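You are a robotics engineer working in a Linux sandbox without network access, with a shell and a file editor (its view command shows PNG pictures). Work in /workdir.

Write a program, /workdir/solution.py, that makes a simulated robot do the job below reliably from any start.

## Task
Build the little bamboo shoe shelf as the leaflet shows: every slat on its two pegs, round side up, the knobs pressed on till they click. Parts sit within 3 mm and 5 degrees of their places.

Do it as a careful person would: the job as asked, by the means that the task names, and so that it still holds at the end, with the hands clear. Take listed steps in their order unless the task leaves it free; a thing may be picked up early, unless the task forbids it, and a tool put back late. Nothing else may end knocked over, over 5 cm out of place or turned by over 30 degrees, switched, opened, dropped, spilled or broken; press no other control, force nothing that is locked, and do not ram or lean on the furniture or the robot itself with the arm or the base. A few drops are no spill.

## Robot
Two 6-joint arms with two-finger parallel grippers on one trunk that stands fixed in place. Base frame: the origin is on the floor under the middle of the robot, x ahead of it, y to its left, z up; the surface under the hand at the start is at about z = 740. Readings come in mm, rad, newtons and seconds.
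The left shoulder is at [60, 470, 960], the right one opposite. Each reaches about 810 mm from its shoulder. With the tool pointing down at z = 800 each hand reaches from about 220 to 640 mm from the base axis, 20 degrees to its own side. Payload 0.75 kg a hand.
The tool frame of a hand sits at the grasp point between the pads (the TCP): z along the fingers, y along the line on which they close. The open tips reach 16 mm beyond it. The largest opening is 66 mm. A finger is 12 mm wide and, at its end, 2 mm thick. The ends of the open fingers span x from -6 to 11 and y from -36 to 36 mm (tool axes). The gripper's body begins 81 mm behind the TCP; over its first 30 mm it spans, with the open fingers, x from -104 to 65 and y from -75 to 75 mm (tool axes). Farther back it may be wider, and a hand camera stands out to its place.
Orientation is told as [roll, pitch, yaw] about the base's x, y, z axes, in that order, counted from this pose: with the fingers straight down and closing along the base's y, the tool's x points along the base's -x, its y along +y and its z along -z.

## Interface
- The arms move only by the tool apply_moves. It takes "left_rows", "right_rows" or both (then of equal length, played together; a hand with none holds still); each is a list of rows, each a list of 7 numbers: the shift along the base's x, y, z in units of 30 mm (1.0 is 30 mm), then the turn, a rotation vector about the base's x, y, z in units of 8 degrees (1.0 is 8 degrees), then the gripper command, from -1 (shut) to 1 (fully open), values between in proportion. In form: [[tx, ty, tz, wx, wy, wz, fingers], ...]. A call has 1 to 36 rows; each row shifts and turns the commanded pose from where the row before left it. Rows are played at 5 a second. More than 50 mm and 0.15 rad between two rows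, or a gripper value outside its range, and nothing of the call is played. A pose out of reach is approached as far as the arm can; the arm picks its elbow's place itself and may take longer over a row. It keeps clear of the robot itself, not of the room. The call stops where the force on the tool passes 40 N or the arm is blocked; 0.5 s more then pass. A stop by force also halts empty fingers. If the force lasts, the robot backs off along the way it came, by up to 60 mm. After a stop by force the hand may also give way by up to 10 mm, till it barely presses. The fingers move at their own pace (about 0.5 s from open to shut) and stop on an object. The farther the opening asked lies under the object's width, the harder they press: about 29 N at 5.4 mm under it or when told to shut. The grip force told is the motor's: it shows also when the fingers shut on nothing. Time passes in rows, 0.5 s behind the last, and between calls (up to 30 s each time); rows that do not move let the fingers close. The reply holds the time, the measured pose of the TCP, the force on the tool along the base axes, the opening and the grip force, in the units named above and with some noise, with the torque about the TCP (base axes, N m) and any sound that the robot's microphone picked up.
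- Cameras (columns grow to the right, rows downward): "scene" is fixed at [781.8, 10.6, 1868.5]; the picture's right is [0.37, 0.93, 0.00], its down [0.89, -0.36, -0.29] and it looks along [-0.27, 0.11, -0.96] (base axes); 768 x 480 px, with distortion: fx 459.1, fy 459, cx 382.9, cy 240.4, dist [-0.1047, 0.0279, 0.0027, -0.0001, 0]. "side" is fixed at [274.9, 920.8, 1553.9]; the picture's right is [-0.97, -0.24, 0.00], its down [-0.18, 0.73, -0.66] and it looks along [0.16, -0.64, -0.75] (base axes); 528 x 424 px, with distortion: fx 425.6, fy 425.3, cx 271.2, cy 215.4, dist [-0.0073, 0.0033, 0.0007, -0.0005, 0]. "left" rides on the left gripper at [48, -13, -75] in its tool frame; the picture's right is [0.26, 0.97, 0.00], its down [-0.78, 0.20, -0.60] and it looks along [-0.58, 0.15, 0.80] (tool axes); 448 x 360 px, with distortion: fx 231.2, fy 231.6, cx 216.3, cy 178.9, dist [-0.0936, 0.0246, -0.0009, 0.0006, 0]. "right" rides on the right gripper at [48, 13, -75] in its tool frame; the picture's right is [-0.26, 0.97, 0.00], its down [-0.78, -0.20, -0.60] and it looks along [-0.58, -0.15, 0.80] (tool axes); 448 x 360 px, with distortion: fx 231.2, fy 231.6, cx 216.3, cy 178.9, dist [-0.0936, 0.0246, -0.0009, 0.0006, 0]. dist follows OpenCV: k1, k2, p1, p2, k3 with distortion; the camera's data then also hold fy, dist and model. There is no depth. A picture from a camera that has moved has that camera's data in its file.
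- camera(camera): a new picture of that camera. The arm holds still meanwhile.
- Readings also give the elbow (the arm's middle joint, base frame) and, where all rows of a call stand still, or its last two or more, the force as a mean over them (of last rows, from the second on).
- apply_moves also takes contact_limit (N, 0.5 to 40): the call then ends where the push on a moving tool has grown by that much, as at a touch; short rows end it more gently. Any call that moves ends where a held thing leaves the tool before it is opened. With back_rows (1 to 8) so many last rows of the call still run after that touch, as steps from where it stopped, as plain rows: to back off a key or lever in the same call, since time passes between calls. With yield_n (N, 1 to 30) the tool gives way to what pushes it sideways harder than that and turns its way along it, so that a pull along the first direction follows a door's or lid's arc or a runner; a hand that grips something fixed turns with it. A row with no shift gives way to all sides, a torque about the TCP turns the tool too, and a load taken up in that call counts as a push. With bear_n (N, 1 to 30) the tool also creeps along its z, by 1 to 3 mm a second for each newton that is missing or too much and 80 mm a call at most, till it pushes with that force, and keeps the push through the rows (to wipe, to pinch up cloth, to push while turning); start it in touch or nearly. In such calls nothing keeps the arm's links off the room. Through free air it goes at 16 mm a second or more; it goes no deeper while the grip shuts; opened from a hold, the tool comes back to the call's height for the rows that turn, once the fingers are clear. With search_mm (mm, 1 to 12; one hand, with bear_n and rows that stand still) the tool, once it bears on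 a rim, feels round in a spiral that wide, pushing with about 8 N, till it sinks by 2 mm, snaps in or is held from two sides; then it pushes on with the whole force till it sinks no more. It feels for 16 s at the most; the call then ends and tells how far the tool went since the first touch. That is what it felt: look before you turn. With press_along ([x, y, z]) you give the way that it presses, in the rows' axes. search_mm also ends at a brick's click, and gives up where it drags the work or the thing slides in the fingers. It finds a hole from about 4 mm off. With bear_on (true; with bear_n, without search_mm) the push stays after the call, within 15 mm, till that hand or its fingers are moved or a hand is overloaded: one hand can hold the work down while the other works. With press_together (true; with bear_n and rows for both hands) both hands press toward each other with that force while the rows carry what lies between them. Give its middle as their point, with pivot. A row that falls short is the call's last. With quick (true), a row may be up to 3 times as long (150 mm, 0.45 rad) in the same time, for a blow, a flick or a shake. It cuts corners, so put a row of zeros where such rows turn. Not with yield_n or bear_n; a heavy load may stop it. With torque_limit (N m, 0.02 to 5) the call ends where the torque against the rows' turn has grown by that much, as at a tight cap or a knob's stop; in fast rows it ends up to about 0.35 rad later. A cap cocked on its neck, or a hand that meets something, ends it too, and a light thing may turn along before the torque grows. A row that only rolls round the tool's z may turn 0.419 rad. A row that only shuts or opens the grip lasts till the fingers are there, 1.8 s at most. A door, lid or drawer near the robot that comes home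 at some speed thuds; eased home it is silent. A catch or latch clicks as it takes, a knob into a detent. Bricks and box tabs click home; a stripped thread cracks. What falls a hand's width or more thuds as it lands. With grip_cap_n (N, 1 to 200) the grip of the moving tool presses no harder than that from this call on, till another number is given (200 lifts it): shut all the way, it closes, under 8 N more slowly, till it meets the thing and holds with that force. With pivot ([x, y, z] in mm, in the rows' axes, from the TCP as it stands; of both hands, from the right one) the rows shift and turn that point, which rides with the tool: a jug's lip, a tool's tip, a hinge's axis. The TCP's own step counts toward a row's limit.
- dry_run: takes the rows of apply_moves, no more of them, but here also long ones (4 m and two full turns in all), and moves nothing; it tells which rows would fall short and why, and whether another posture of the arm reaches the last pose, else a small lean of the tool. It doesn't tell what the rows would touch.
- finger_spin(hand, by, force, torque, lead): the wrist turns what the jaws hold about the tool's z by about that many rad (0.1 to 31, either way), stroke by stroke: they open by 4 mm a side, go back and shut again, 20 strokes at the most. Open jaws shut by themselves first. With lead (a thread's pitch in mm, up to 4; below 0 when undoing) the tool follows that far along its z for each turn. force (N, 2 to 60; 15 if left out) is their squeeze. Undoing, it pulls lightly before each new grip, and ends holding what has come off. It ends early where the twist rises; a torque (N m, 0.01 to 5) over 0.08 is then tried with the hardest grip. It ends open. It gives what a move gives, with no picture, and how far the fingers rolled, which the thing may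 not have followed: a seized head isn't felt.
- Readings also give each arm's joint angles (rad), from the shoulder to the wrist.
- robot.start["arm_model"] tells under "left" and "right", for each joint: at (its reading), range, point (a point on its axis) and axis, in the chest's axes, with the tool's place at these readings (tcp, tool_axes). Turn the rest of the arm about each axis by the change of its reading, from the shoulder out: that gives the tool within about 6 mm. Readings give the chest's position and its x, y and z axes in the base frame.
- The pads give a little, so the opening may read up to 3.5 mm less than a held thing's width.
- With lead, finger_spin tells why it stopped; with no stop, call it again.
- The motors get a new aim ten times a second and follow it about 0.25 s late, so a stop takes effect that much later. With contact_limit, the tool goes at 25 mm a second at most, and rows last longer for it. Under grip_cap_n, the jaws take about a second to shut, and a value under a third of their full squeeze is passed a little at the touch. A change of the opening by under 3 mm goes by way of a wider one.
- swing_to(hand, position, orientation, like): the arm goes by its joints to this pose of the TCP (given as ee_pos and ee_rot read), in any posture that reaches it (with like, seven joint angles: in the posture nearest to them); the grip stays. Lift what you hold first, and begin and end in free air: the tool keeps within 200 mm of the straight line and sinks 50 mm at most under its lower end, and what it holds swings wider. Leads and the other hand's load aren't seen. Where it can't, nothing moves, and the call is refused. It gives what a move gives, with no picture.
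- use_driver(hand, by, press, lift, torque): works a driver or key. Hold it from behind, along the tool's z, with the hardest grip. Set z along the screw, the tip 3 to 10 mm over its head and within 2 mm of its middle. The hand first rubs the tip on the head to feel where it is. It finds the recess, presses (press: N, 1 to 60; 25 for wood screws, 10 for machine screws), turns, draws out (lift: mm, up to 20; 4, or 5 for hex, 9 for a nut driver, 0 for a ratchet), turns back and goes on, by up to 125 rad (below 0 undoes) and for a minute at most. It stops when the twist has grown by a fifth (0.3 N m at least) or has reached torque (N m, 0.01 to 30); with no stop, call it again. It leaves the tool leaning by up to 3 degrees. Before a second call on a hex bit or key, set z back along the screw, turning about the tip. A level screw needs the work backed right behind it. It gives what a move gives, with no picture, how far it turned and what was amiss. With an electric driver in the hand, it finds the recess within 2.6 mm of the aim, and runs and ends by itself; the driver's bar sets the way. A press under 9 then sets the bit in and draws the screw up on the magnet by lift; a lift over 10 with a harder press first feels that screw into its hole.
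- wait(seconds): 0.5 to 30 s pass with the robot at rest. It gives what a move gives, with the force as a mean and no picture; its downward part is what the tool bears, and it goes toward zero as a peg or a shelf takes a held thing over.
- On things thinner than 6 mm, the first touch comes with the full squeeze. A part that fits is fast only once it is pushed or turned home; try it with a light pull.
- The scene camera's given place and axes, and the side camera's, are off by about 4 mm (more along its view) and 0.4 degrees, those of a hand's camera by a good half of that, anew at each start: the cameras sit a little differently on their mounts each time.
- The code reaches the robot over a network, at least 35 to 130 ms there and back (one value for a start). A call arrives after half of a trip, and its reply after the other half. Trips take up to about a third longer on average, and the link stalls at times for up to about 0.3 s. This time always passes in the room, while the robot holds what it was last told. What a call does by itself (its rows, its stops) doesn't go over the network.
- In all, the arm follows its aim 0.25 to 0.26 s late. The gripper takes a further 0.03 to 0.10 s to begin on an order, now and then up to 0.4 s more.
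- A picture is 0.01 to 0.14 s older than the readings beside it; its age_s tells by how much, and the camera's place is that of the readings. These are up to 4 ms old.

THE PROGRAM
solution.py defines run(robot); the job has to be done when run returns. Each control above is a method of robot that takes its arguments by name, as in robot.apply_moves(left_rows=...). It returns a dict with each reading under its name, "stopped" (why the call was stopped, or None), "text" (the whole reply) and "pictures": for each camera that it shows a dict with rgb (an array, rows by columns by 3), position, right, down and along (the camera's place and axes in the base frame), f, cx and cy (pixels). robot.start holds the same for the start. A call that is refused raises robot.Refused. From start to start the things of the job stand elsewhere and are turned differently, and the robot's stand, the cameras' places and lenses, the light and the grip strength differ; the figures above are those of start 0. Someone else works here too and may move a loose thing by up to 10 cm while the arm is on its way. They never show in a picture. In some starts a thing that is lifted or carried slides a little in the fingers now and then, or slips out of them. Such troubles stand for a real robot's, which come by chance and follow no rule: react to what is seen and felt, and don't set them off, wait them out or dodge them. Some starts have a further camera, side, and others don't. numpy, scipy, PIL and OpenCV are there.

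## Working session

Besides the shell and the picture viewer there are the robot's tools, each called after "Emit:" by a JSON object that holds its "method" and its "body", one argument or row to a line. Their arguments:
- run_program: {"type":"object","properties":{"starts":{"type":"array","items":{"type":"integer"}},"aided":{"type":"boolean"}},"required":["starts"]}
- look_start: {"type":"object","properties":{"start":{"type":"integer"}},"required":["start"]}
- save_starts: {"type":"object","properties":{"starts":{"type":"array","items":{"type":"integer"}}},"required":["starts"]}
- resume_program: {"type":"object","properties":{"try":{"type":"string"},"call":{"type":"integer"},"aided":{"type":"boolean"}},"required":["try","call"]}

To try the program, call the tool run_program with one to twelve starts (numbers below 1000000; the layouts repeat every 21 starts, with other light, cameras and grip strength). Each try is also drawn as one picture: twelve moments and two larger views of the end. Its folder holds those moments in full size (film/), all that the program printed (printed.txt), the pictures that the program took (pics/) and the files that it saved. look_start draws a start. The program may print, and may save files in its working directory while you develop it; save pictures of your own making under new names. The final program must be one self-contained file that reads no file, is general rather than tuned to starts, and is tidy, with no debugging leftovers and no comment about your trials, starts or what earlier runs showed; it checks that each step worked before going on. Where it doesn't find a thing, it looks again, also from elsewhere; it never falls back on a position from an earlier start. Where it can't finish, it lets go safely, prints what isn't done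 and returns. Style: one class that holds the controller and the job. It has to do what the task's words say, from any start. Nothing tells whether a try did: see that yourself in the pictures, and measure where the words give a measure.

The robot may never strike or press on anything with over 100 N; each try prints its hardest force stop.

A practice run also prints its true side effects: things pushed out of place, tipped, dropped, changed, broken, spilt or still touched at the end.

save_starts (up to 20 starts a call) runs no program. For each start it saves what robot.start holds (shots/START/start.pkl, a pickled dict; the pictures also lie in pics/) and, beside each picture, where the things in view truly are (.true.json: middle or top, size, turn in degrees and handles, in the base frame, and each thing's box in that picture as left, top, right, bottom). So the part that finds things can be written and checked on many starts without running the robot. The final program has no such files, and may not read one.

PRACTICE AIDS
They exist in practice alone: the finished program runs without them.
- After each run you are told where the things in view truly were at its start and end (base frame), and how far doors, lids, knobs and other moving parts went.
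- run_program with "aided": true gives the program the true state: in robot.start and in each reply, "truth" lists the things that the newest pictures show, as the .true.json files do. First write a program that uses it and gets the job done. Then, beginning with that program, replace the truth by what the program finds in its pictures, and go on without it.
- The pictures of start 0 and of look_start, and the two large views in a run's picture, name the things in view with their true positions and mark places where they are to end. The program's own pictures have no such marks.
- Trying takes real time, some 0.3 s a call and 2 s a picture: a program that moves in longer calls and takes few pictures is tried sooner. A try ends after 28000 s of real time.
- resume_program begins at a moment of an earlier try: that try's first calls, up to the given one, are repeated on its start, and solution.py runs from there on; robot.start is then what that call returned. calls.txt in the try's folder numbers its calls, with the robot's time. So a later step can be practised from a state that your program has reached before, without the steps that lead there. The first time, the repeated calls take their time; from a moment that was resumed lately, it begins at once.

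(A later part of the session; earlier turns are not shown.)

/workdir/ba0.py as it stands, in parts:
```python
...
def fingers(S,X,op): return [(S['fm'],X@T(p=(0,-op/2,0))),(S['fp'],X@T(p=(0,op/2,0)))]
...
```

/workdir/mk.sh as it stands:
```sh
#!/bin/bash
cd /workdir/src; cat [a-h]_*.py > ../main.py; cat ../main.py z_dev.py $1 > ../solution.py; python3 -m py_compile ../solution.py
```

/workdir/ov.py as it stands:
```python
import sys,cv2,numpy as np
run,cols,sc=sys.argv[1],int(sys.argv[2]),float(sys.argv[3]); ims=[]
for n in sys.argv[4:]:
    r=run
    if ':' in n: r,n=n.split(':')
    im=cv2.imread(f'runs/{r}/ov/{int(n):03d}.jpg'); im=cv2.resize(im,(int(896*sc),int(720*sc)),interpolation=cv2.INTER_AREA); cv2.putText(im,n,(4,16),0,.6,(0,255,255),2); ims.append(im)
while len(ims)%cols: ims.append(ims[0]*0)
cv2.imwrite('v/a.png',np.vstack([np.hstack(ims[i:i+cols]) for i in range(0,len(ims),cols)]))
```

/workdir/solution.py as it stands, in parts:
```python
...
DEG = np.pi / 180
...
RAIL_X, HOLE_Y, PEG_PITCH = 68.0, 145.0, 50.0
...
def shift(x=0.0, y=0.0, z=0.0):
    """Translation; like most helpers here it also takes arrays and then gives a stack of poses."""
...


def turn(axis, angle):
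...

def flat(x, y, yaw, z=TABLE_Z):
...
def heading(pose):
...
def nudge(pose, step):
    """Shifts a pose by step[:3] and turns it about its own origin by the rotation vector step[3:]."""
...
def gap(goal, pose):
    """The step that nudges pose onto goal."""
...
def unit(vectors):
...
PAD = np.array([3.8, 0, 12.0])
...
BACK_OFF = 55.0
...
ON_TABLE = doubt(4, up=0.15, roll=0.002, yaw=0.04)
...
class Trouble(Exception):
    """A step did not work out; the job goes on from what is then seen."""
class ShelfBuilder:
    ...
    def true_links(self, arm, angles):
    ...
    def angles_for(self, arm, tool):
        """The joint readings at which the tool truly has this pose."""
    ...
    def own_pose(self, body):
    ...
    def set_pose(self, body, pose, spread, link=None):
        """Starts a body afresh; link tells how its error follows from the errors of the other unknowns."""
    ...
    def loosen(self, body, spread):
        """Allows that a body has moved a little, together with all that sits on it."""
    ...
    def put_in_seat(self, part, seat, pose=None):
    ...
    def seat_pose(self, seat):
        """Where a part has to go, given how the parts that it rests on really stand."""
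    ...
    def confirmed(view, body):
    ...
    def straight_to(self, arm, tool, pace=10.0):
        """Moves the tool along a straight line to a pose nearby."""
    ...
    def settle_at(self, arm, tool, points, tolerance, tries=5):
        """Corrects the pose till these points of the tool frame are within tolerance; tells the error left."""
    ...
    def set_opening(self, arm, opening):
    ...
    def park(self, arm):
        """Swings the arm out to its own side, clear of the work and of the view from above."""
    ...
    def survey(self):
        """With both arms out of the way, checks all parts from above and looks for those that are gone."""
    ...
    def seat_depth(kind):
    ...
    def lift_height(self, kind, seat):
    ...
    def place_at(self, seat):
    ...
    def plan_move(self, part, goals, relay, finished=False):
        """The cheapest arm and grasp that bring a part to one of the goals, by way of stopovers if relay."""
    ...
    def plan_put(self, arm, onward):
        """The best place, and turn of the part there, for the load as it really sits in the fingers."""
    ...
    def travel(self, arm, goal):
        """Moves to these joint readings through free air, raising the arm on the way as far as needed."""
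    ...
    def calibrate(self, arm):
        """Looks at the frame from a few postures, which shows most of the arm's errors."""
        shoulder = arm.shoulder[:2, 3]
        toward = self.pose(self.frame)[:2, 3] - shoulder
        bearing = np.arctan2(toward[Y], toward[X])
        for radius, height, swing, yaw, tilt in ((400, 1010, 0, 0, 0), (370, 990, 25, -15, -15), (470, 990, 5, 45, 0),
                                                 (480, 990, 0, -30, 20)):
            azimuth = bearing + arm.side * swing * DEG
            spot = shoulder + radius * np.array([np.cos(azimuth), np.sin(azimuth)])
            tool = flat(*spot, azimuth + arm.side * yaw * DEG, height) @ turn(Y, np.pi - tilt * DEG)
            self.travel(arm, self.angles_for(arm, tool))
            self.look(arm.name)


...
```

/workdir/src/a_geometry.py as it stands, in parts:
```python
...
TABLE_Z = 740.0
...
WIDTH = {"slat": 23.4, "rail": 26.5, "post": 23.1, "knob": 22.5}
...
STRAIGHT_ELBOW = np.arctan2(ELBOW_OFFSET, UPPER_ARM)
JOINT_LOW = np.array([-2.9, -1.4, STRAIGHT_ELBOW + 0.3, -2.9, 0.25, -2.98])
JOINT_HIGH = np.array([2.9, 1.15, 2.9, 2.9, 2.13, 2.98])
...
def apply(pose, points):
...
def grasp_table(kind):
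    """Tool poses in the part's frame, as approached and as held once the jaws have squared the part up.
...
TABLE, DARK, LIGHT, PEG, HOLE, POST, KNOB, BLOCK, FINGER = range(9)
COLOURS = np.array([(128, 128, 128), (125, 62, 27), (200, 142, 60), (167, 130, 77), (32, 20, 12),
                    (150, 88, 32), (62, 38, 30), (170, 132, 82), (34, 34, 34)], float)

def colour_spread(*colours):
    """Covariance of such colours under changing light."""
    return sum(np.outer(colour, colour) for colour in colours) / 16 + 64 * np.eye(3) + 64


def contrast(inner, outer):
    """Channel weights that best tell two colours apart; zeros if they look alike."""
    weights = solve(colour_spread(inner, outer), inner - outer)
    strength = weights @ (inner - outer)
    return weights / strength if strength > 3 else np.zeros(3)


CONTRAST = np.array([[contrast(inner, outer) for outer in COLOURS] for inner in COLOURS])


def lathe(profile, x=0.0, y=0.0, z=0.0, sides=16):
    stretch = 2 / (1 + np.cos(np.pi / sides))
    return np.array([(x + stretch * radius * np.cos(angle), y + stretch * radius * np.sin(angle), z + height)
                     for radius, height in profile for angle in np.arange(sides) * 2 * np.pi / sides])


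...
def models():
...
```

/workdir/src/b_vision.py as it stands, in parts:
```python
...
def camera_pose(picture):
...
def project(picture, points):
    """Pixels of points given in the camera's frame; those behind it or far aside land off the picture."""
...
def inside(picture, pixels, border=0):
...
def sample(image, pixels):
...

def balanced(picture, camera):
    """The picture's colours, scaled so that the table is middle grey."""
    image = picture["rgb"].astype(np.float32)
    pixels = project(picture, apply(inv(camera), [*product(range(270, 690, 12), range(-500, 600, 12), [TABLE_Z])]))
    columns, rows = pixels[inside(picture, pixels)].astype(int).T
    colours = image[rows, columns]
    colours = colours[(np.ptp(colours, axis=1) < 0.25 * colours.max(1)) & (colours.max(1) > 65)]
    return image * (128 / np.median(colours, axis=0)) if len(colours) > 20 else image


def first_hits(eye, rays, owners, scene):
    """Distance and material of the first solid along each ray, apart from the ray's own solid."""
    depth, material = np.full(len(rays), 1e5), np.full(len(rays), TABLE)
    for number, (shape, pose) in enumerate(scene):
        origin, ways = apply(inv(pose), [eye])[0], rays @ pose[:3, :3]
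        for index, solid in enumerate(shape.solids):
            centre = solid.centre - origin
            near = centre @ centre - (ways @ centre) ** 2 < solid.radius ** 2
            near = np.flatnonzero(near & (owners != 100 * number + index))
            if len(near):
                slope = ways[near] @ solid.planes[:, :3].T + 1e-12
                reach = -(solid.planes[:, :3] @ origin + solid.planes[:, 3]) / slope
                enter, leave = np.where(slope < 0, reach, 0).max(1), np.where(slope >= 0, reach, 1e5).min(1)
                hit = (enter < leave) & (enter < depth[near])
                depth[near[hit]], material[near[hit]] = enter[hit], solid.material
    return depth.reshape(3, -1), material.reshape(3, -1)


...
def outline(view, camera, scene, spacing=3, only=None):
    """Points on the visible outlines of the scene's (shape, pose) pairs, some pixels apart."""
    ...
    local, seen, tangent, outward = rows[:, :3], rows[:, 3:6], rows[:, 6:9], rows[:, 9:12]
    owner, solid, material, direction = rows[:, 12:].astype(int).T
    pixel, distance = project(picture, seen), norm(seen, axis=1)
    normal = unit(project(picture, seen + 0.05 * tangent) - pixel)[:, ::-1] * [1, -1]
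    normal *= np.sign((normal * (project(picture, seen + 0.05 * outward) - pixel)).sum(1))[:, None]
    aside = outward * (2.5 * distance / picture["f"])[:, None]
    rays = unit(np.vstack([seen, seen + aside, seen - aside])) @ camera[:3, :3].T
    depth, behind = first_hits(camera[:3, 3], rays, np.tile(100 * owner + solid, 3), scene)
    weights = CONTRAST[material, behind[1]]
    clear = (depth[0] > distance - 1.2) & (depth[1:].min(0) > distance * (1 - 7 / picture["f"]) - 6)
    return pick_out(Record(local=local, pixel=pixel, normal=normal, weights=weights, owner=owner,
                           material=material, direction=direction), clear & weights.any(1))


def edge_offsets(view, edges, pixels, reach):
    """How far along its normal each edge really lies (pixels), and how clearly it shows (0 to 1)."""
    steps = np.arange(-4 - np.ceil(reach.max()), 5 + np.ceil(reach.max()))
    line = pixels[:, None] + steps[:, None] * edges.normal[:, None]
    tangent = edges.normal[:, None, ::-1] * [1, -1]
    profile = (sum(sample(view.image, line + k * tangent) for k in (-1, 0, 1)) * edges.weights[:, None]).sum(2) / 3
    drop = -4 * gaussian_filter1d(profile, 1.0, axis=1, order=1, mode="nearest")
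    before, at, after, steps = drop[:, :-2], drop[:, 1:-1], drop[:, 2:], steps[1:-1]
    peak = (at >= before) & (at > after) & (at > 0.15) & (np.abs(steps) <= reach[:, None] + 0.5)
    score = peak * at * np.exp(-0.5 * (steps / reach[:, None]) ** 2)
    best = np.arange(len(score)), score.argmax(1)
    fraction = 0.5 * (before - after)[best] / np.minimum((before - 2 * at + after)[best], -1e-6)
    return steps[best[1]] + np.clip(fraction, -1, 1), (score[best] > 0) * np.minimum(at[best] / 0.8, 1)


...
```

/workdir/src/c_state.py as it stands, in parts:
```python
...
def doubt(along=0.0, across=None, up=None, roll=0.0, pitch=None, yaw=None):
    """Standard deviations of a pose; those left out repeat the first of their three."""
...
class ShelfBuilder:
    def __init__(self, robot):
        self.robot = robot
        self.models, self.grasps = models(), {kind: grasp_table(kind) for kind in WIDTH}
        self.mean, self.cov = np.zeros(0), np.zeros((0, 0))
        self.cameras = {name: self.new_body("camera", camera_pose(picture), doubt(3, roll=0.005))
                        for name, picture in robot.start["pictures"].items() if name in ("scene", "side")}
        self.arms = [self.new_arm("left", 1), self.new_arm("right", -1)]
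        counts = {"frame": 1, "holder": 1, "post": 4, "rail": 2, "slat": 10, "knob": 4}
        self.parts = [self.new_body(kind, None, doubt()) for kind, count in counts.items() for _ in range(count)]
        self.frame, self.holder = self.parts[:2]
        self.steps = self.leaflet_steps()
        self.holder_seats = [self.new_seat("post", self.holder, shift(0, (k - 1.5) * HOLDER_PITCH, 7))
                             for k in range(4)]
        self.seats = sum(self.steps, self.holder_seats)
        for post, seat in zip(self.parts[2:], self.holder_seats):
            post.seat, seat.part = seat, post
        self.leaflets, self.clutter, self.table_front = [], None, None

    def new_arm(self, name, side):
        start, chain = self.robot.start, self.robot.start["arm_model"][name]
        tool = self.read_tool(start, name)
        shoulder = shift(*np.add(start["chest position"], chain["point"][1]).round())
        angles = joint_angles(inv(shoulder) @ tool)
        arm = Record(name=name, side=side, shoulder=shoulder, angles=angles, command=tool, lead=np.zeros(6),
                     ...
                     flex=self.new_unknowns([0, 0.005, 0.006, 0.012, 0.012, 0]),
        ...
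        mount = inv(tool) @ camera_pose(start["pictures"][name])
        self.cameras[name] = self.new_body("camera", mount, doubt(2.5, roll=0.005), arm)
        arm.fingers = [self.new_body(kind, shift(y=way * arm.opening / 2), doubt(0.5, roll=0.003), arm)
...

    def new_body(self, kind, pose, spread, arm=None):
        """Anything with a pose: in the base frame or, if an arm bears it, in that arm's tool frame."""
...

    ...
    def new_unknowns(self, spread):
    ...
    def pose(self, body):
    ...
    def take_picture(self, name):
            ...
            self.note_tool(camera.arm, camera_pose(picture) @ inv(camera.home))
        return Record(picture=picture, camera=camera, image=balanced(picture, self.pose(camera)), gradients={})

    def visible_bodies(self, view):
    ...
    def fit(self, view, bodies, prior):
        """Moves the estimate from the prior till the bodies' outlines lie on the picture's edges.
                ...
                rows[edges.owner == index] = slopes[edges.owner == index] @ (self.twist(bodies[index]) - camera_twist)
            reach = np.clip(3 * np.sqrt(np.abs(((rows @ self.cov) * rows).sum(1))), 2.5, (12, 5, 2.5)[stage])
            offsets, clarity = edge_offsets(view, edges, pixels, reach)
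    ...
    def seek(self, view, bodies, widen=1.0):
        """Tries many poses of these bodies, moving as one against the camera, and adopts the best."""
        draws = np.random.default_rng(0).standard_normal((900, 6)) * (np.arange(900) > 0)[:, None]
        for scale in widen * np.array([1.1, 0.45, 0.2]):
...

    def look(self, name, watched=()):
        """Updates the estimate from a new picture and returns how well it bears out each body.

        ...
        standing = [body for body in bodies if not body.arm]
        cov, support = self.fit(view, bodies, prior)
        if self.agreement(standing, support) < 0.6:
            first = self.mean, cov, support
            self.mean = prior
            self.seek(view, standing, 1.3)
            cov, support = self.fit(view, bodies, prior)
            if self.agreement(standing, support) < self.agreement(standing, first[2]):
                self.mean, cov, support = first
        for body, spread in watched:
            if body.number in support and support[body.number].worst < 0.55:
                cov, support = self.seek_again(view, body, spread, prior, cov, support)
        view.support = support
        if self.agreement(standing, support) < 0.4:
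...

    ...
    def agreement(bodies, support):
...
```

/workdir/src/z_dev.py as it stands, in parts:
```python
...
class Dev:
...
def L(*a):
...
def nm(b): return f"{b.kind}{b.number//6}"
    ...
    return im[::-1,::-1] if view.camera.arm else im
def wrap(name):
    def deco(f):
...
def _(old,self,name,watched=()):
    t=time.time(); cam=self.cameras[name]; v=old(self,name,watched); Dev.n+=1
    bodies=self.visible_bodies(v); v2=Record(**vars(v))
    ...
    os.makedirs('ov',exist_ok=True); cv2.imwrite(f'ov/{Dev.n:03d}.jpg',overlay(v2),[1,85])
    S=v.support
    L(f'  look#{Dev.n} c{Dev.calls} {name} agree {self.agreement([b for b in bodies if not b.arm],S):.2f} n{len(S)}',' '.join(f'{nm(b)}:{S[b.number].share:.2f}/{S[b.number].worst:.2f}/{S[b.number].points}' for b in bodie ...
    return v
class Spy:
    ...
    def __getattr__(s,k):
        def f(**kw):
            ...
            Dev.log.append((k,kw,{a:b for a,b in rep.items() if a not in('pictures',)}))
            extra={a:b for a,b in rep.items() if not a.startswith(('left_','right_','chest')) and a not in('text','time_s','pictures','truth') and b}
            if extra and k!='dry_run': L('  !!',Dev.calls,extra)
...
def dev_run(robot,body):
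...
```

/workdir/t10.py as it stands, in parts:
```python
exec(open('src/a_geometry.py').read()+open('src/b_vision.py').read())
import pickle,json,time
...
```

```bash
cd /workdir/src && python3 - <<'E'
import re
def sub(f,*pairs):
    s=open(f).read()
    for a,b in zip(pairs[::2],pairs[1::2]):
        assert s.count(a)==1,(f,a,s.count(a)); s=s.replace(a,b)
    open(f,'w').write(s)
open('../sub.py','w').write('''def sub(f,*pairs):
    f='/workdir/src/'+f; s=open(f).read()
    for a,b in zip(pairs[::2],pairs[1::2]):
        assert s.count(a)==1,(f,a,s.count(a)); s=s.replace(a,b)
    open(f,'w').write(s)
def cut(f,a,b,new):
    f='/workdir/src/'+f; s=open(f).read(); assert s.count(a)==1,(f,a,s.count(a)); i=s.index(a); j=s.index(b,i+1) if b else len(s)
    open(f,'w').write(s[:i]+new+s[j:])
''')
import sys; sys.path.insert(0,'..'); from sub import *
sub('a_geometry.py','STRAIGHT_ELBOW + 0.3,','STRAIGHT_ELBOW + 0.25,')
cut('a_geometry.py','def colour_spread','def lathe','''def contrast(inner, outer):
    """Channel weights that best tell two colours apart under changing light; zeros if they look alike."""
    spread = (np.outer(inner, inner) + np.outer(outer, outer)) / 16 + 64 * np.eye(3) + 64
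    weights = solve(spread, inner - outer)
    strength = weights @ (inner - outer)
    return weights / strength if strength > 3 else np.zeros(3)


''')
cut('b_vision.py','def balanced','def first_hits','''def balanced(picture, camera):
    """The picture scaled so that the table is middle grey, and the contrasts between materials in it."""
    image = picture["rgb"].astype(np.float32)
    pixels = project(picture, apply(inv(camera), [*product(range(270, 690, 12), range(-500, 600, 12), [TABLE_Z])]))
    columns, rows = pixels[inside(picture, pixels)].astype(int).T
    colours = image[rows, columns]
    colours = colours[(np.ptp(colours, axis=1) < 0.25 * colours.max(1)) & (colours.max(1) > 65)]
    table = np.median(colours, axis=0) if len(colours) > 20 else np.percentile(image, 70, axis=(0, 1))
    # Where the table is burnt out, the black fingers tell the exposure.
    exposure = np.where(table < 250, table / 128, max(2.0, np.percentile(image, 10) / 32))
    palette = np.minimum(COLOURS * exposure, 255) * 128 / table
    return image * (128 / table).astype(np.float32), np.array([[contrast(a, b) for b in palette] for a in palette])


''')
sub('b_vision.py','CONTRAST[material','view.contrasts[material','material=material, direction=direction)','material=material, behind=behind[1], direction=direction)')
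sub('c_state.py','''        self.cameras = {name: self.new_body("camera", camera_pose(picture), doubt(3, roll=0.005))
''','''        self.cameras = {name: self.new_camera(picture, camera_pose(picture), doubt(3, roll=0.005))
''','''self.new_body("camera", mount, doubt(2.5, roll=0.005), arm)''','''self.new_camera(start["pictures"][name], mount, doubt(2.5, roll=0.005), arm)''',
'''    def new_body(''','''    def new_camera(self, picture, pose, spread, arm=None):
        """Besides its pose, a camera has an unknown swell (pixels) of each material's outline."""
        camera, glare = self.new_body("camera", pose, spread, arm), np.mean(picture["rgb"] > 250)
        camera.swell = self.new_unknowns((0.12 + 2 * glare) * (np.arange(len(COLOURS)) != TABLE))
        return camera

    def new_body(''',
'''        return Record(picture=picture, camera=camera, image=balanced(picture, self.pose(camera)), gradients={})
''','''        image, contrasts = balanced(picture, self.pose(camera))
        return Record(picture=picture, camera=camera, image=image, contrasts=contrasts, gradients={})
''',
'''            reach = np.clip(3 *''','''            swell = np.eye(len(COLOURS))[edges.material] - np.eye(len(COLOURS))[edges.behind]
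            rows[:, view.camera.swell] = swell
            pixels = pixels + (swell @ self.mean[view.camera.swell])[:, None] * edges.normal
            reach = np.clip(3 *''',
'draws = np.random.default_rng(0).standard_normal','draws = self.random.standard_normal',
'''        self.mean, self.cov = np.zeros(0), np.zeros((0, 0))
''','''        self.mean, self.cov, self.random = np.zeros(0), np.zeros((0, 0)), np.random.default_rng(0)
''')
cut('c_state.py','''        cov, support = self.fit(view, bodies, prior)
        if self.agreement(standing, support) < 0.6:''','''        for body, spread in watched''','''        cov, support = self.fit(view, bodies, prior)
        for widen in (0, 1.2, 2):
            best = self.mean, cov, support
            if self.agreement(standing, support) > 0.86:
                break
            if widen:
                self.mean = prior
                self.seek(view, standing, widen)
            cov, support = self.fit(view, bodies, prior)
            if self.agreement(standing, support) < self.agreement(standing, best[2]):
                self.mean, cov, support = best
''')
sub('z_dev.py',"if not a.startswith(('left_','right_','chest'))","if not a.startswith(('left_','right_','chest')) and 'joints allow' not in a",
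"    t=time.time(); cam=self.cameras[name]; v=old","    before=dumps(self); t=time.time(); cam=self.cameras[name]; v=old",
"    S=v.support\n","    S=v.support\n    if not getattr(Dev,'off',0): os.makedirs('st',exist_ok=True); pickle.dump((before,v.picture,name,[(w.number,s) for w,s in watched]),open(f'st/{Dev.n:03d}.pkl','wb'))\n",
"def wrap(name)","""import io
class Pk(pickle.Pickler):
    def persistent_id(s,o): return s.ids.get(id(o))
def dumps(b):
    f=io.BytesIO(); p=Pk(f); p.ids={id(v):k for k,v in b.models.items()}; p.dump({k:v for k,v in vars(b).items() if k not in('robot','models','grasps')}); return f.getvalue()
def loads(data,robot=None):
    b=ShelfBuilder.__new__(ShelfBuilder); Dev.models=getattr(Dev,'models',None) or models(); b.models=Dev.models; b.grasps={k:grasp_table(k) for k in WIDTH}; b.robot=robot
    u=pickle.Unpickler(io.BytesIO(data)); u.persistent_load=lambda k:b.models[k]; vars(b).update(u.load()); return b
def wrap(name)""")
E
../mk.sh x1.py; cd ..; cat > t13.py <<'E'
exec(open('solution.py').read())
import json,glob
from PIL import Image
Dev.off=1
class Fake:
    Refused=Exception
    def __init__(s,st): s.start=st
    def camera(s,camera): return s.rep
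def loadpic(f):
    p=json.load(open(f[:-3]+'json')); p={k:np.array(v) if isinstance(v,list) else v for k,v in p.items()}; p['rgb']=np.array(Image.open(f).convert('RGB')); return p
if __name__=='__main__':
  os.makedirs('runs/w',exist_ok=True); os.chdir('runs/w')
  for s in sys.argv[1:]:
    d=f'/workdir/runs/007_start{s}'; st,rep=pickle.load(open(d+'/scene.pkl','rb')); r=Fake(st); r.rep=rep; b=ShelfBuilder(r)
    for a in b.arms: a.parked=True
    b.survey()
    for f in sorted(glob.glob(d+'/pics/0*.png'))[5:]:
        n=f.split('_')[-1][:-4]; r.rep={'pictures':{n:loadpic(f)}}; b.look(n)
    for n in('scene','left','right'): L(n,b.mean[b.cameras[n].swell])
E
python3 t13.py 10 7; cut -c1-200 runs/w/dev.txt; python3 ov.py w 2 0.75 3 4
```

```text
  look#1 c0 scene agree 1.00 n0  0.1s
  look#2 c0 left agree 0.92 n19  1.8s
  look#3 c0 left agree 0.94 n13  0.7s
  look#4 c0 left agree 0.93 n10  0.7s
  look#5 c0 left agree 0.97 n14  0.7s
  look#6 c0 right agree 0.99 n20  2.0s
  look#7 c0 right agree 0.99 n12  0.7s
  look#8 c0 right agree 0.99 n14  0.8s
  look#9 c0 right agree 0.97 n14  0.9s
scene [ 0.    0.2   0.24 -0.23 -0.02  0.15 -0.08  0.12  0.  ]
left [ 0.   -0.13 -0.22 -0.38 -0.76 -0.49 -0.58  0.05 -0.59]
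right [ 0.    0.03  0.03 -0.04 -0.09 -0.   -0.25  0.01  0.02]
  look#10 c0 scene agree 1.00 n0  0.0s
  look#11 c0 left agree 0.98 n15  0.9s
  look#12 c0 left agree 0.90 n13 post28:0.42/0.38/98 0.9s
  look#13 c0 left agree 0.99 n11  0.8s
  look#14 c0 left agree 0.99 n13  0.7s
  look#15 c0 right agree 0.99 n19  1.3s
  look#16 c0 right agree 0.97 n11  1.1s
  look#17 c0 right agree 0.97 n12  0.8s
  look#18 c0 right agree 0.94 n14 post28:0.31/0.31/16 1.1s
scene [ 0.    0.17  0.16 -0.05 -0.14  0.09 -0.2   0.13  0.  ]
left [ 0.    0.12  0.01 -0.02 -0.07  0.02 -0.15  0.15  0.06]
right [ 0.   -0.1   0.01  0.01 -0.18 -0.32 -0.35 -0.01 -0.04]
```

```bash
cd /workdir && python3 - <<'E'
from sub import *
cut('a_geometry.py','def contrast','def lathe','''def contrast(inner, outer):
    """Channel weights that best tell two colours apart under changing light; zeros if they look alike."""
    spread = sum(colour[:, :, None] * colour[:, None] for colour in (inner, outer)) / 16 + 64 * np.eye(3) + 64
    weights = solve(spread, (inner - outer)[..., None])[..., 0]
    strength = (weights * (inner - outer)).sum(1, keepdims=True)
    return weights * (strength > 3) / np.maximum(strength, 3)


''')
sub('b_vision.py','''and the contrasts between materials in it''','and the colours that the materials then have','''    palette = np.minimum(COLOURS * exposure, 255) * 128 / table
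    return image * (128 / table).astype(np.float32), np.array([[contrast(a, b) for b in palette] for a in palette])
''','''    return image * (128 / table).astype(np.float32), np.minimum(COLOURS * exposure, 255) * 128 / table
''','view.contrasts[material, behind[1]]','contrast(view.palette[material], view.palette[behind[1]])',
'''    profile = (sum(sample(view.image, line + k * tangent) for k in (-1, 0, 1)) * edges.weights[:, None]).sum(2) / 3
    drop = -4 * gaussian_filter1d(profile, 1.0,''','''    colours = sum(sample(view.image, line + k * tangent) for k in (-1, 0, 1)) / 3
    # Where only the table is expected behind an edge, anything may be there: go by the colour that is seen.
    seen = contrast(view.palette[edges.material], colours[np.arange(len(line)), np.searchsorted(steps, reach + 1.5)])
    weights = np.where(((edges.behind == TABLE) & seen.any(1))[:, None], seen, edges.weights)
    drop = -4 * gaussian_filter1d((colours * weights[:, None]).sum(2), 1.0,''')
sub('c_state.py','image, contrasts = ','image, palette = ','contrasts=contrasts','palette=palette')
E
./mk.sh x1.py; python3 t13.py 10 7 0; cut -c1-200 runs/w/dev.txt | grep -v "scene agree"
```

```text
  look#2 c0 left agree 0.92 n19  1.9s
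  look#3 c0 left agree 0.94 n13  0.6s
  look#4 c0 left agree 0.94 n10  0.7s
  look#5 c0 left agree 0.97 n14  0.5s
  look#6 c0 right agree 1.00 n20  1.5s
  look#7 c0 right agree 0.99 n12  0.7s
  look#8 c0 right agree 0.99 n14  0.8s
  look#9 c0 right agree 0.97 n14  0.8s
scene [ 0.    0.21  0.25 -0.21 -0.01  0.15 -0.08  0.13  0.  ]
left [-0.   -0.13 -0.21 -0.36 -0.75 -0.48 -0.59  0.06 -0.59]
right [ 0.    0.03  0.04 -0.04 -0.08 -0.   -0.25  0.    0.03]
  look#11 c0 left agree 0.98 n15  0.9s
  look#12 c0 left agree 0.94 n13  0.9s
  look#13 c0 left agree 0.99 n11  0.9s
  look#14 c0 left agree 0.99 n13  0.7s
  look#15 c0 right agree 0.99 n19  1.3s
  look#16 c0 right agree 0.97 n11  0.8s
  look#17 c0 right agree 0.97 n12  0.8s
  look#18 c0 right agree 0.97 n14  1.0s
scene [-0.    0.18  0.16 -0.06 -0.13  0.07 -0.21  0.11  0.  ]
left [-0.    0.13  0.02  0.   -0.06  0.04 -0.14  0.15  0.06]
right [ 0.   -0.1   0.02 -0.02 -0.19 -0.31 -0.35  0.01 -0.04]
  look#20 c0 left agree 0.97 n16  1.7s
  look#21 c0 left agree 0.94 n16  0.8s
  look#22 c0 left agree 0.99 n10  0.8s
  look#23 c0 left agree 0.97 n13  0.7s
  look#24 c0 right agree 0.98 n21  0.8s
  look#25 c0 right agree 0.98 n13  0.5s
  look#26 c0 right agree 1.00 n12  0.6s
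  look#27 c0 right agree 0.97 n15  0.6s
scene [-0.    0.17  0.19  0.1  -0.15 -0.12 -0.05  0.07  0.  ]
left [ 0.    0.07 -0.08  0.09 -0.28 -0.02 -0.31  0.12  0.  ]
right [ 0.   -0.03  0.03  0.07 -0.13 -0.18 -0.27  0.03 -0.01]
```

```bash
cd /workdir/src && cat > g_job.py <<'E'
    # ------------------------------------------------------------ picking and placing

    def calibrate(self, arm):
        """Looks at the frame from a few postures, which shows most of the arm's errors."""
        shoulder = arm.shoulder[:2, 3]
        toward = self.pose(self.frame)[:2, 3] - shoulder
        bearing = np.arctan2(toward[Y], toward[X])
        for radius, height, swing, yaw, tilt in ((400, 1010, 0, 0, 0), (370, 990, 25, -15, -15), (470, 990, 5, 45, 0),
                                                 (480, 990, 0, -30, 20)):
            azimuth = bearing + arm.side * swing * DEG
            spot = shoulder + radius * np.array([np.cos(azimuth), np.sin(azimuth)])
            tool = flat(*spot, azimuth + arm.side * yaw * DEG, height) @ turn(Y, np.pi - tilt * DEG)
            self.travel(arm, self.angles_for(arm, tool))
            self.look(arm.name)
        self.park(arm)

    def sight(self, arm, part):
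        """Looks at a part with the hand's camera; if it isn't there, it counts as lost."""
        spread = doubt(8, up=0.2, roll=0.002, yaw=0.12) if not part.seat else doubt(2, roll=0.02)
        if not self.confirmed(self.look(arm.name, [(part, spread)]), part):
            raise Trouble(f"a {part.kind} isn't where it was")

    def pick(self, move):
        arm, part, table = move.arm, move.part, self.grasps[move.part.kind]

        def tool(back):
            return self.pose(part) @ move.spin @ table.approach[move.grasp] @ shift(z=-back)

        self.park(self.arms[arm.side > 0])
        arm.asked, near = table.opening[move.grasp], {"slat": 16, "rail": 26, "post": 30, "knob": 28}[part.kind]
        self.travel(arm, self.angles_for(arm, tool(BACK_OFF)))
        self.sight(arm, part)
        self.straight_to(arm, tool(near + 4))
        self.sight(arm, part)
        self.settle_at(arm, tool(near), [PAD], 1.2, 2)
        self.straight_to(arm, tool(0))
        self.settle_at(arm, tool(0), [PAD], 0.7, 3)
        lift = self.lift_height(part.kind, part.seat)
        self.set_opening(arm, 0)
        if not WIDTH[part.kind] - 6 < arm.opening < table.opening[move.grasp] - 3:
            self.let_go(arm, table.opening[move.grasp])
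            raise Trouble(f"the fingers missed a {part.kind}")
        self.take_load(arm, part, rough=table.skew[move.grasp] or table.lean[move.grasp])
        self.straight_to(arm, shift(z=lift) @ self.tool(arm), 6)
        self.check_load(arm)

    def take_load(self, arm, part, rough):
        """Notes a part as held, squared up between the pads."""
        pose = inv(self.tool(arm)) @ self.pose(part)
        if part.kind in ("post", "knob"):
            twist = np.cross(pose[:3, Z], unit(pose[:3, Z] * [1, 0, 1]))
        else:
            across = pose[:3, Y if part.kind == "slat" else X]
            twist = np.cross(across, [0, np.sign(across[Y]), 0])
            twist *= np.arcsin(norm(twist)) / max(norm(twist), 1e-9)
        pose = nudge(shift(*PAD), [0, 0, 0, *twist]) @ shift(*-PAD) @ pose
        pose[Y, 3] = 0
        seat = part.seat
        if seat:
            seat.part = None
            self.loosen(seat.base, doubt(0.7, up=0.05, roll=0.0005, yaw=0.004))
        part.arm, part.seat, arm.load = arm, None, part
        self.set_pose(part, pose, doubt())
        self.loosen(part, doubt(2, roll=0.08) if rough else doubt(0.8, 0.5, roll=0.015, pitch=0.025))

    def check_load(self, arm):
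        """Makes sure that the load is still held, and finds how it sits in the fingers."""
        part = arm.load
        if arm.opening > WIDTH[part.kind] - 8:
            self.loosen(part, doubt(0.3, 0.15, roll=0.003, pitch=0.006))
            view = self.look(arm.name, [(part, doubt(6, 1.5, roll=0.08, pitch=0.2))])
            if self.confirmed(view, part):
                return view
        raise Trouble(f"a {part.kind} has slipped")

    def let_go(self, arm, opening):
        self.set_opening(arm, opening)
        self.straight_to(arm, self.tool(arm) @ shift(z=-BACK_OFF))

    def put(self, arm, plan):
        part, seat = arm.load, plan.place.seat
        marks = {"slat": [(-RAIL_X, 0, 0), (RAIL_X, 0, 0)], "rail": [(0, -HOLE_Y, 0), (0, HOLE_Y, 0)]}.get(part.kind, [(0, 0, 0)])

        def tool(height):
            goal = self.seat_pose(seat) if seat else plan.place.pose
            return shift(z=height) @ goal @ plan.spin @ inv(self.own_pose(part))

        def settle(height, tolerance, tries=5):
            return self.settle_at(arm, tool(height), apply(self.own_pose(part), marks), tolerance, tries)

        self.travel(arm, self.angles_for(arm, tool(self.lift_height(part.kind, seat) + 5)))
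        self.check_load(arm)
        if seat:
            depth = self.seat_depth(part.kind)
            self.straight_to(arm, tool(depth + 10))
            self.check_load(arm)
            for height in (5, 3, 3, 3):
                settle(depth + height, 0.45)
                self.check_load(arm)
                if settle(depth + height, 0, 0) < 0.7:
                    break
            for height in np.linspace(depth - 4, 0, 2 + int(depth // 18))[:-1]:
                self.straight_to(arm, tool(height), 4)
            self.straight_to(arm, tool(0), 4)
            if part.kind == "knob":
                self.press(arm, tool)
            self.loosen(seat.base, doubt(0.7, up=0.05, roll=0.0005, yaw=0.004))
            self.cov[arm.wander, arm.wander] += np.diag(np.square(doubt(1.5, roll=0.005)))
            self.check_load(arm)
            self.report(arm, seat, plan)
        else:
            self.straight_to(arm, tool(8))
            self.straight_to(arm, tool(0.3), 4)
            settle(0.3, 1.2, 2)
        pose = self.pose(part)
        self.set_opening(arm, WIDTH[part.kind] + 11)
        part.arm = arm.load = None
        if seat:
            self.put_in_seat(part, seat)
        else:
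            self.set_pose(part, flat(*pose[:2, 3], heading(pose)), ON_TABLE * [0.4, 0.4, 1, 1, 1, 0.6])
        self.straight_to(arm, self.tool(arm) @ shift(z=-BACK_OFF))
        self.sight(arm, part)

    def report(self, arm, seat, plan):
        pass

    def press(self, arm, tool):
        pass

    # ------------------------------------------------------------ the job

    def next_move(self, seats):
        """The next part to take for one of these seats; slats go to any free seat, the rest in order."""
        kind = seats[0].kind
        free = [seat for seat in seats if not seat.part]
        goals = [self.place_at(seat) for seat in (free if kind in ("slat", "knob") else free[:1])]
        later = seats[[bool(seat.part) for seat in seats].index(False):] if kind == "post" else []
        parts = [part for part in self.parts if part.kind == kind and not part.lost
                 and (not part.seat or any(part.seat is seat for seat in self.holder_seats + later))]
        parts.sort(key=lambda part: norm(self.pose(part)[:2, 3] - self.pose(self.frame)[:2, 3]))
        direct = min((self.plan_move(part, goals, False) for part in parts), key=lambda move: move.cost, default=None)
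        if direct and direct.cost < 9:
            return direct
        for part in parts:
            move = self.plan_move(part, goals, True)
            if np.isfinite(move.cost):
                return move
        raise Trouble(f"no {kind} can be brought to its place")

    def carry(self, move):
        self.pick(move)
        plan = self.plan_put(move.arm, move.onward)
        if not np.isfinite(plan.cost):
            raise Trouble(f"the {move.part.kind} sits badly in the fingers")
        self.put(move.arm, plan)

    def complete(self, seats):
        while not all(seat.part for seat in seats):
            self.carry(self.next_move(seats))

    def build(self):
        self.survey()
        for arm in self.arms:
            self.calibrate(arm)
        self.steps[1].sort(key=lambda seat: (seat.place[Y, 3], -seat.place[X, 3]))
        for seats in self.steps:
            self.complete(seats)
        for arm in self.arms:
            self.park(arm)

E
cat >> z_dev.py <<'E'
def f1(v,k=1): return '['+' '.join(f'{x:.{k}f}' for x in np.ravel(v))+']'
def g6(v): return f1(v[:3])+f1(np.array(v[3:])/DEG)
def lastF(arm):
    r=[x[2] for x in Dev.log if x[0]=='apply_moves'][-1]; return f1(r.get(arm.name+'_mean force',r[arm.name+'_ft_force']),0)
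@wrap('straight_to')
def _(old,self,arm,tool,*a):
    e0=gap(tool,self.tool(arm)); r=old(self,arm,tool,*a); L(f'    to c{Dev.calls} {g6(e0)} left {g6(gap(tool,self.tool(arm)))} F{lastF(arm)}'); return r
@wrap('travel')
def _(old,self,arm,goal):
    c=Dev.calls; r=old(self,arm,goal); L(f'   travel {arm.name} c{c}-{Dev.calls} q{f1(goal,2)} left {g6(gap(self.true_links(arm,goal)[-1],self.true_links(arm,arm.angles)[-1]))} fr{f1(arm.friction*1000,0)}'); return r
@wrap('set_opening')
def _(old,self,arm,o):
    r=old(self,arm,o); L(f'   opening {o:.0f} c{Dev.calls} -> {arm.opening} {r[arm.name+"_finger_force"]}'); return r
@wrap('pick')
def _(old,self,m):
    pickle.dump(dumps(self),open(f'b{Dev.calls:04d}.pkl','wb')) if not getattr(Dev,'off',0) else 0
    t=self.grasps[m.part.kind]; G=t.held[m.grasp]; L(f'PICK c{Dev.calls} {nm(m.part)} at {f1(self.pose(m.part)[:3,3],0)} {m.arm.name} cost {m.cost:.1f} tcp {f1(G[:3,3],0)} tilt {np.arccos(-G[2,2])*np.sign(-G[2,0])/DEG:.0f} skew {t.skew[m.grasp]/DEG:.0f} lean {t.lean[m.grasp]/DEG:.0f} t{time.time()-Dev.t0:.0f}'); return old(self,m)
@wrap('put')
def _(old,self,arm,p):
    s=p.place.seat; L(f'PUT c{Dev.calls} {nm(arm.load)} {s.name[0]+f1(s.name[1:],0) if s else "table"+f1([*p.place.pose[:2,3],heading(p.place.pose)/DEG],0)} cost {p.cost:.1f}'); return old(self,arm,p)
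@wrap('check_load')
def _(old,self,arm):
    part=arm.load; a=self.own_pose(part)@shift(); c=inv(a)@shift(*PAD)
    try: return old(self,arm)
    finally:
        if part.arm: L(f'   load moved {g6(gap(self.own_pose(part)@c,shift(*PAD)))} open {arm.opening}')
@wrap('report')
def _(old,self,arm,seat,plan): L(f'   SEAT off {g6(gap(self.pose(arm.load),self.seat_pose(seat)@plan.spin))}')
@wrap('sight')
def _(old,self,arm,part):
    a=self.pose(part)
    try: return old(self,arm,part)
    finally: L(f'   sight moved {g6(gap(self.pose(part),a))}'+(f' seat {g6(gap(self.pose(part),self.pose(part.seat.base)@part.seat.place))}' if part.seat else ''))
E
cat > x2.py <<'E'
def body(b): b.build()
def run(robot): dev_run(robot,body)
E
../mk.sh x2.py; cd ..; cat > t14.py <<'E'
exec(open('solution.py').read())
Dev.off=1; Dev.f=sys.stdout
st,rep=pickle.load(open('runs/007_start3/scene.pkl','rb'))
class Fake:
    Refused=Exception
    def __init__(s,st): s.start=st
    def camera(s,camera): return rep
os.chdir('runs/w'); b=ShelfBuilder(Fake(st))
for a in b.arms: a.parked=True
b.survey(); t=time.time(); m=b.next_move(b.steps[0]); print(m.cost,m.arm.name,m.grasp,b.pose(m.part)[:3,3],time.time()-t)
t=time.time(); m=b.plan_move(m.part,[b.place_at(b.steps[0][0])],True); print(m.cost,len(m.onward.places),m.onward.left,time.time()-t)
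E
python3 t14.py
```

```text
  look#1 c0 scene agree 1.00 n0  0.1s
0.0 left 19 [343.8  236.64 740.  ] 5.085275888442993
4.175961857832866 71 [ 0.    5.76  5.06  5.27  5.43  5.01 10.64  5.86  5.3   5.17  5.    5.37  5.6   6.81  5.3   5.    6.8   6.45  6.13  9.35  5.    5.23  5.    5.01 10.56  5.    7.35  5.08  5.14  5.    6.5   7.99  5.42
   inf  5.87  7.35  6.29 11.67  8.7  10.72   inf  5.93 10.86  6.16  6.39  5.9   7.09   inf 11.4   6.88 11.16  5.72 11.09  6.39  6.51  5.61  7.98  6.47  6.96  6.39 11.61  6.35  6.92   inf 15.88  6.8
  6.81 11.72 11.46  6.24 11.68] 4.878777742385864
```

Emit:
{"method": "run_program", "body": {
  "starts": [3]
}}

```text
start 3: the program ran to its end; ended at 445 s after 207 calls; force stops 0; side effects: none; picture: runs/008_start3/film.png
truly, at the start (base frame, mm): shelf frame middle [458.0, 24.0, 763.0], turned -90.0 degrees; bamboo slat middle [343.0, 229.0, 744.0], turned -85.0 degrees; bamboo slat middle [329.0, -175.0, 744.0], turned -88.0 degrees; bamboo slat middle [359.0, 280.0, 744.0], turned -86.0 degrees; bamboo slat middle [376.0, -231.0, 744.0], turned -85.0 degrees; bamboo slat middle [357.0, 347.0, 744.0], turned -92.0 degrees; bamboo slat middle [381.0, -399.0, 744.0], turned 96.0 degrees; bamboo slat middle [362.0, 407.0, 744.0], turned -91.0 degrees; bamboo slat middle [324.0, -313.0, 744.0], turned -94.0 degrees; bamboo slat middle [372.0, 495.0, 744.0], turned -99.0 degrees; bamboo slat middle [585.0, -451.0, 744.0], turned 11.0 degrees; top rail middle [281.0, 29.0, 755.0], turned -95.0 degrees; top rail middle [583.0, 35.0, 755.0], turned -90.0 degrees; bamboo post middle [528.0, 424.0, 829.0], turned -99.0 degrees; bamboo post middle [518.0, 368.0, 829.0], turned -99.0 degrees; bamboo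 post middle [509.0, 313.0, 829.0], turned -99.0 degrees
truly, at the end (base frame, mm): shelf frame middle [458.0, 24.0, 763.0], turned -90.0 degrees; bamboo slat middle [459.0, 73.0, 780.0], turned -90.0 degrees; bamboo slat middle [458.0, -75.0, 780.0], turned -90.0 degrees; bamboo slat middle [458.0, 124.0, 780.0], turned -90.0 degrees; bamboo slat middle [376.0, -231.0, 744.0], turned -85.0 degrees; bamboo slat middle [357.0, 347.0, 744.0], turned -92.0 degrees; bamboo slat middle [381.0, -399.0, 744.0], turned 96.0 degrees; bamboo slat middle [362.0, 407.0, 744.0], turned -91.0 degrees; bamboo slat middle [324.0, -313.0, 744.0], turned -94.0 degrees; bamboo slat middle [372.0, 495.0, 744.0], turned -99.0 degrees; bamboo slat middle [459.0, -22.0, 787.0], turned 91.0 degrees; top rail middle [281.0, 29.0, 755.0], turned -95.0 degrees; top rail middle [583.0, 35.0, 755.0], turned -90.0 degrees; bamboo post middle [528.0, 424.0, 829.0], turned -99.0 degrees; bamboo post middle [518.0, 368.0, 829.0], turned -99.0 degrees; bamboo post middle [509.0, 313.0, 829.0], turned -99.0 degrees
                                                           ~~~^^^^^^^^^^^^
  File "solution.py", line 1249, in put
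    self.sight(arm, part)
    ~~~~~~~~~~^^^^^^^^^^^
  File "solution.py", line 1325, in <lambda>
    setattr(ShelfBuilder,name,lambda self,*a,**k:f(old,self,*a,**k))
                                                 ~^^^^^^^^^^^^^^^^^
  File "solution.py", line 1385, in _
    try: return old(self,arm,part)
                ~~~^^^^^^^^^^^^^^^
  File "solution.py", line 1147, in sight
    raise Trouble(f"a {part.kind} isn't where it was")
<run_path>.Trouble: a slat isn't where it was
```

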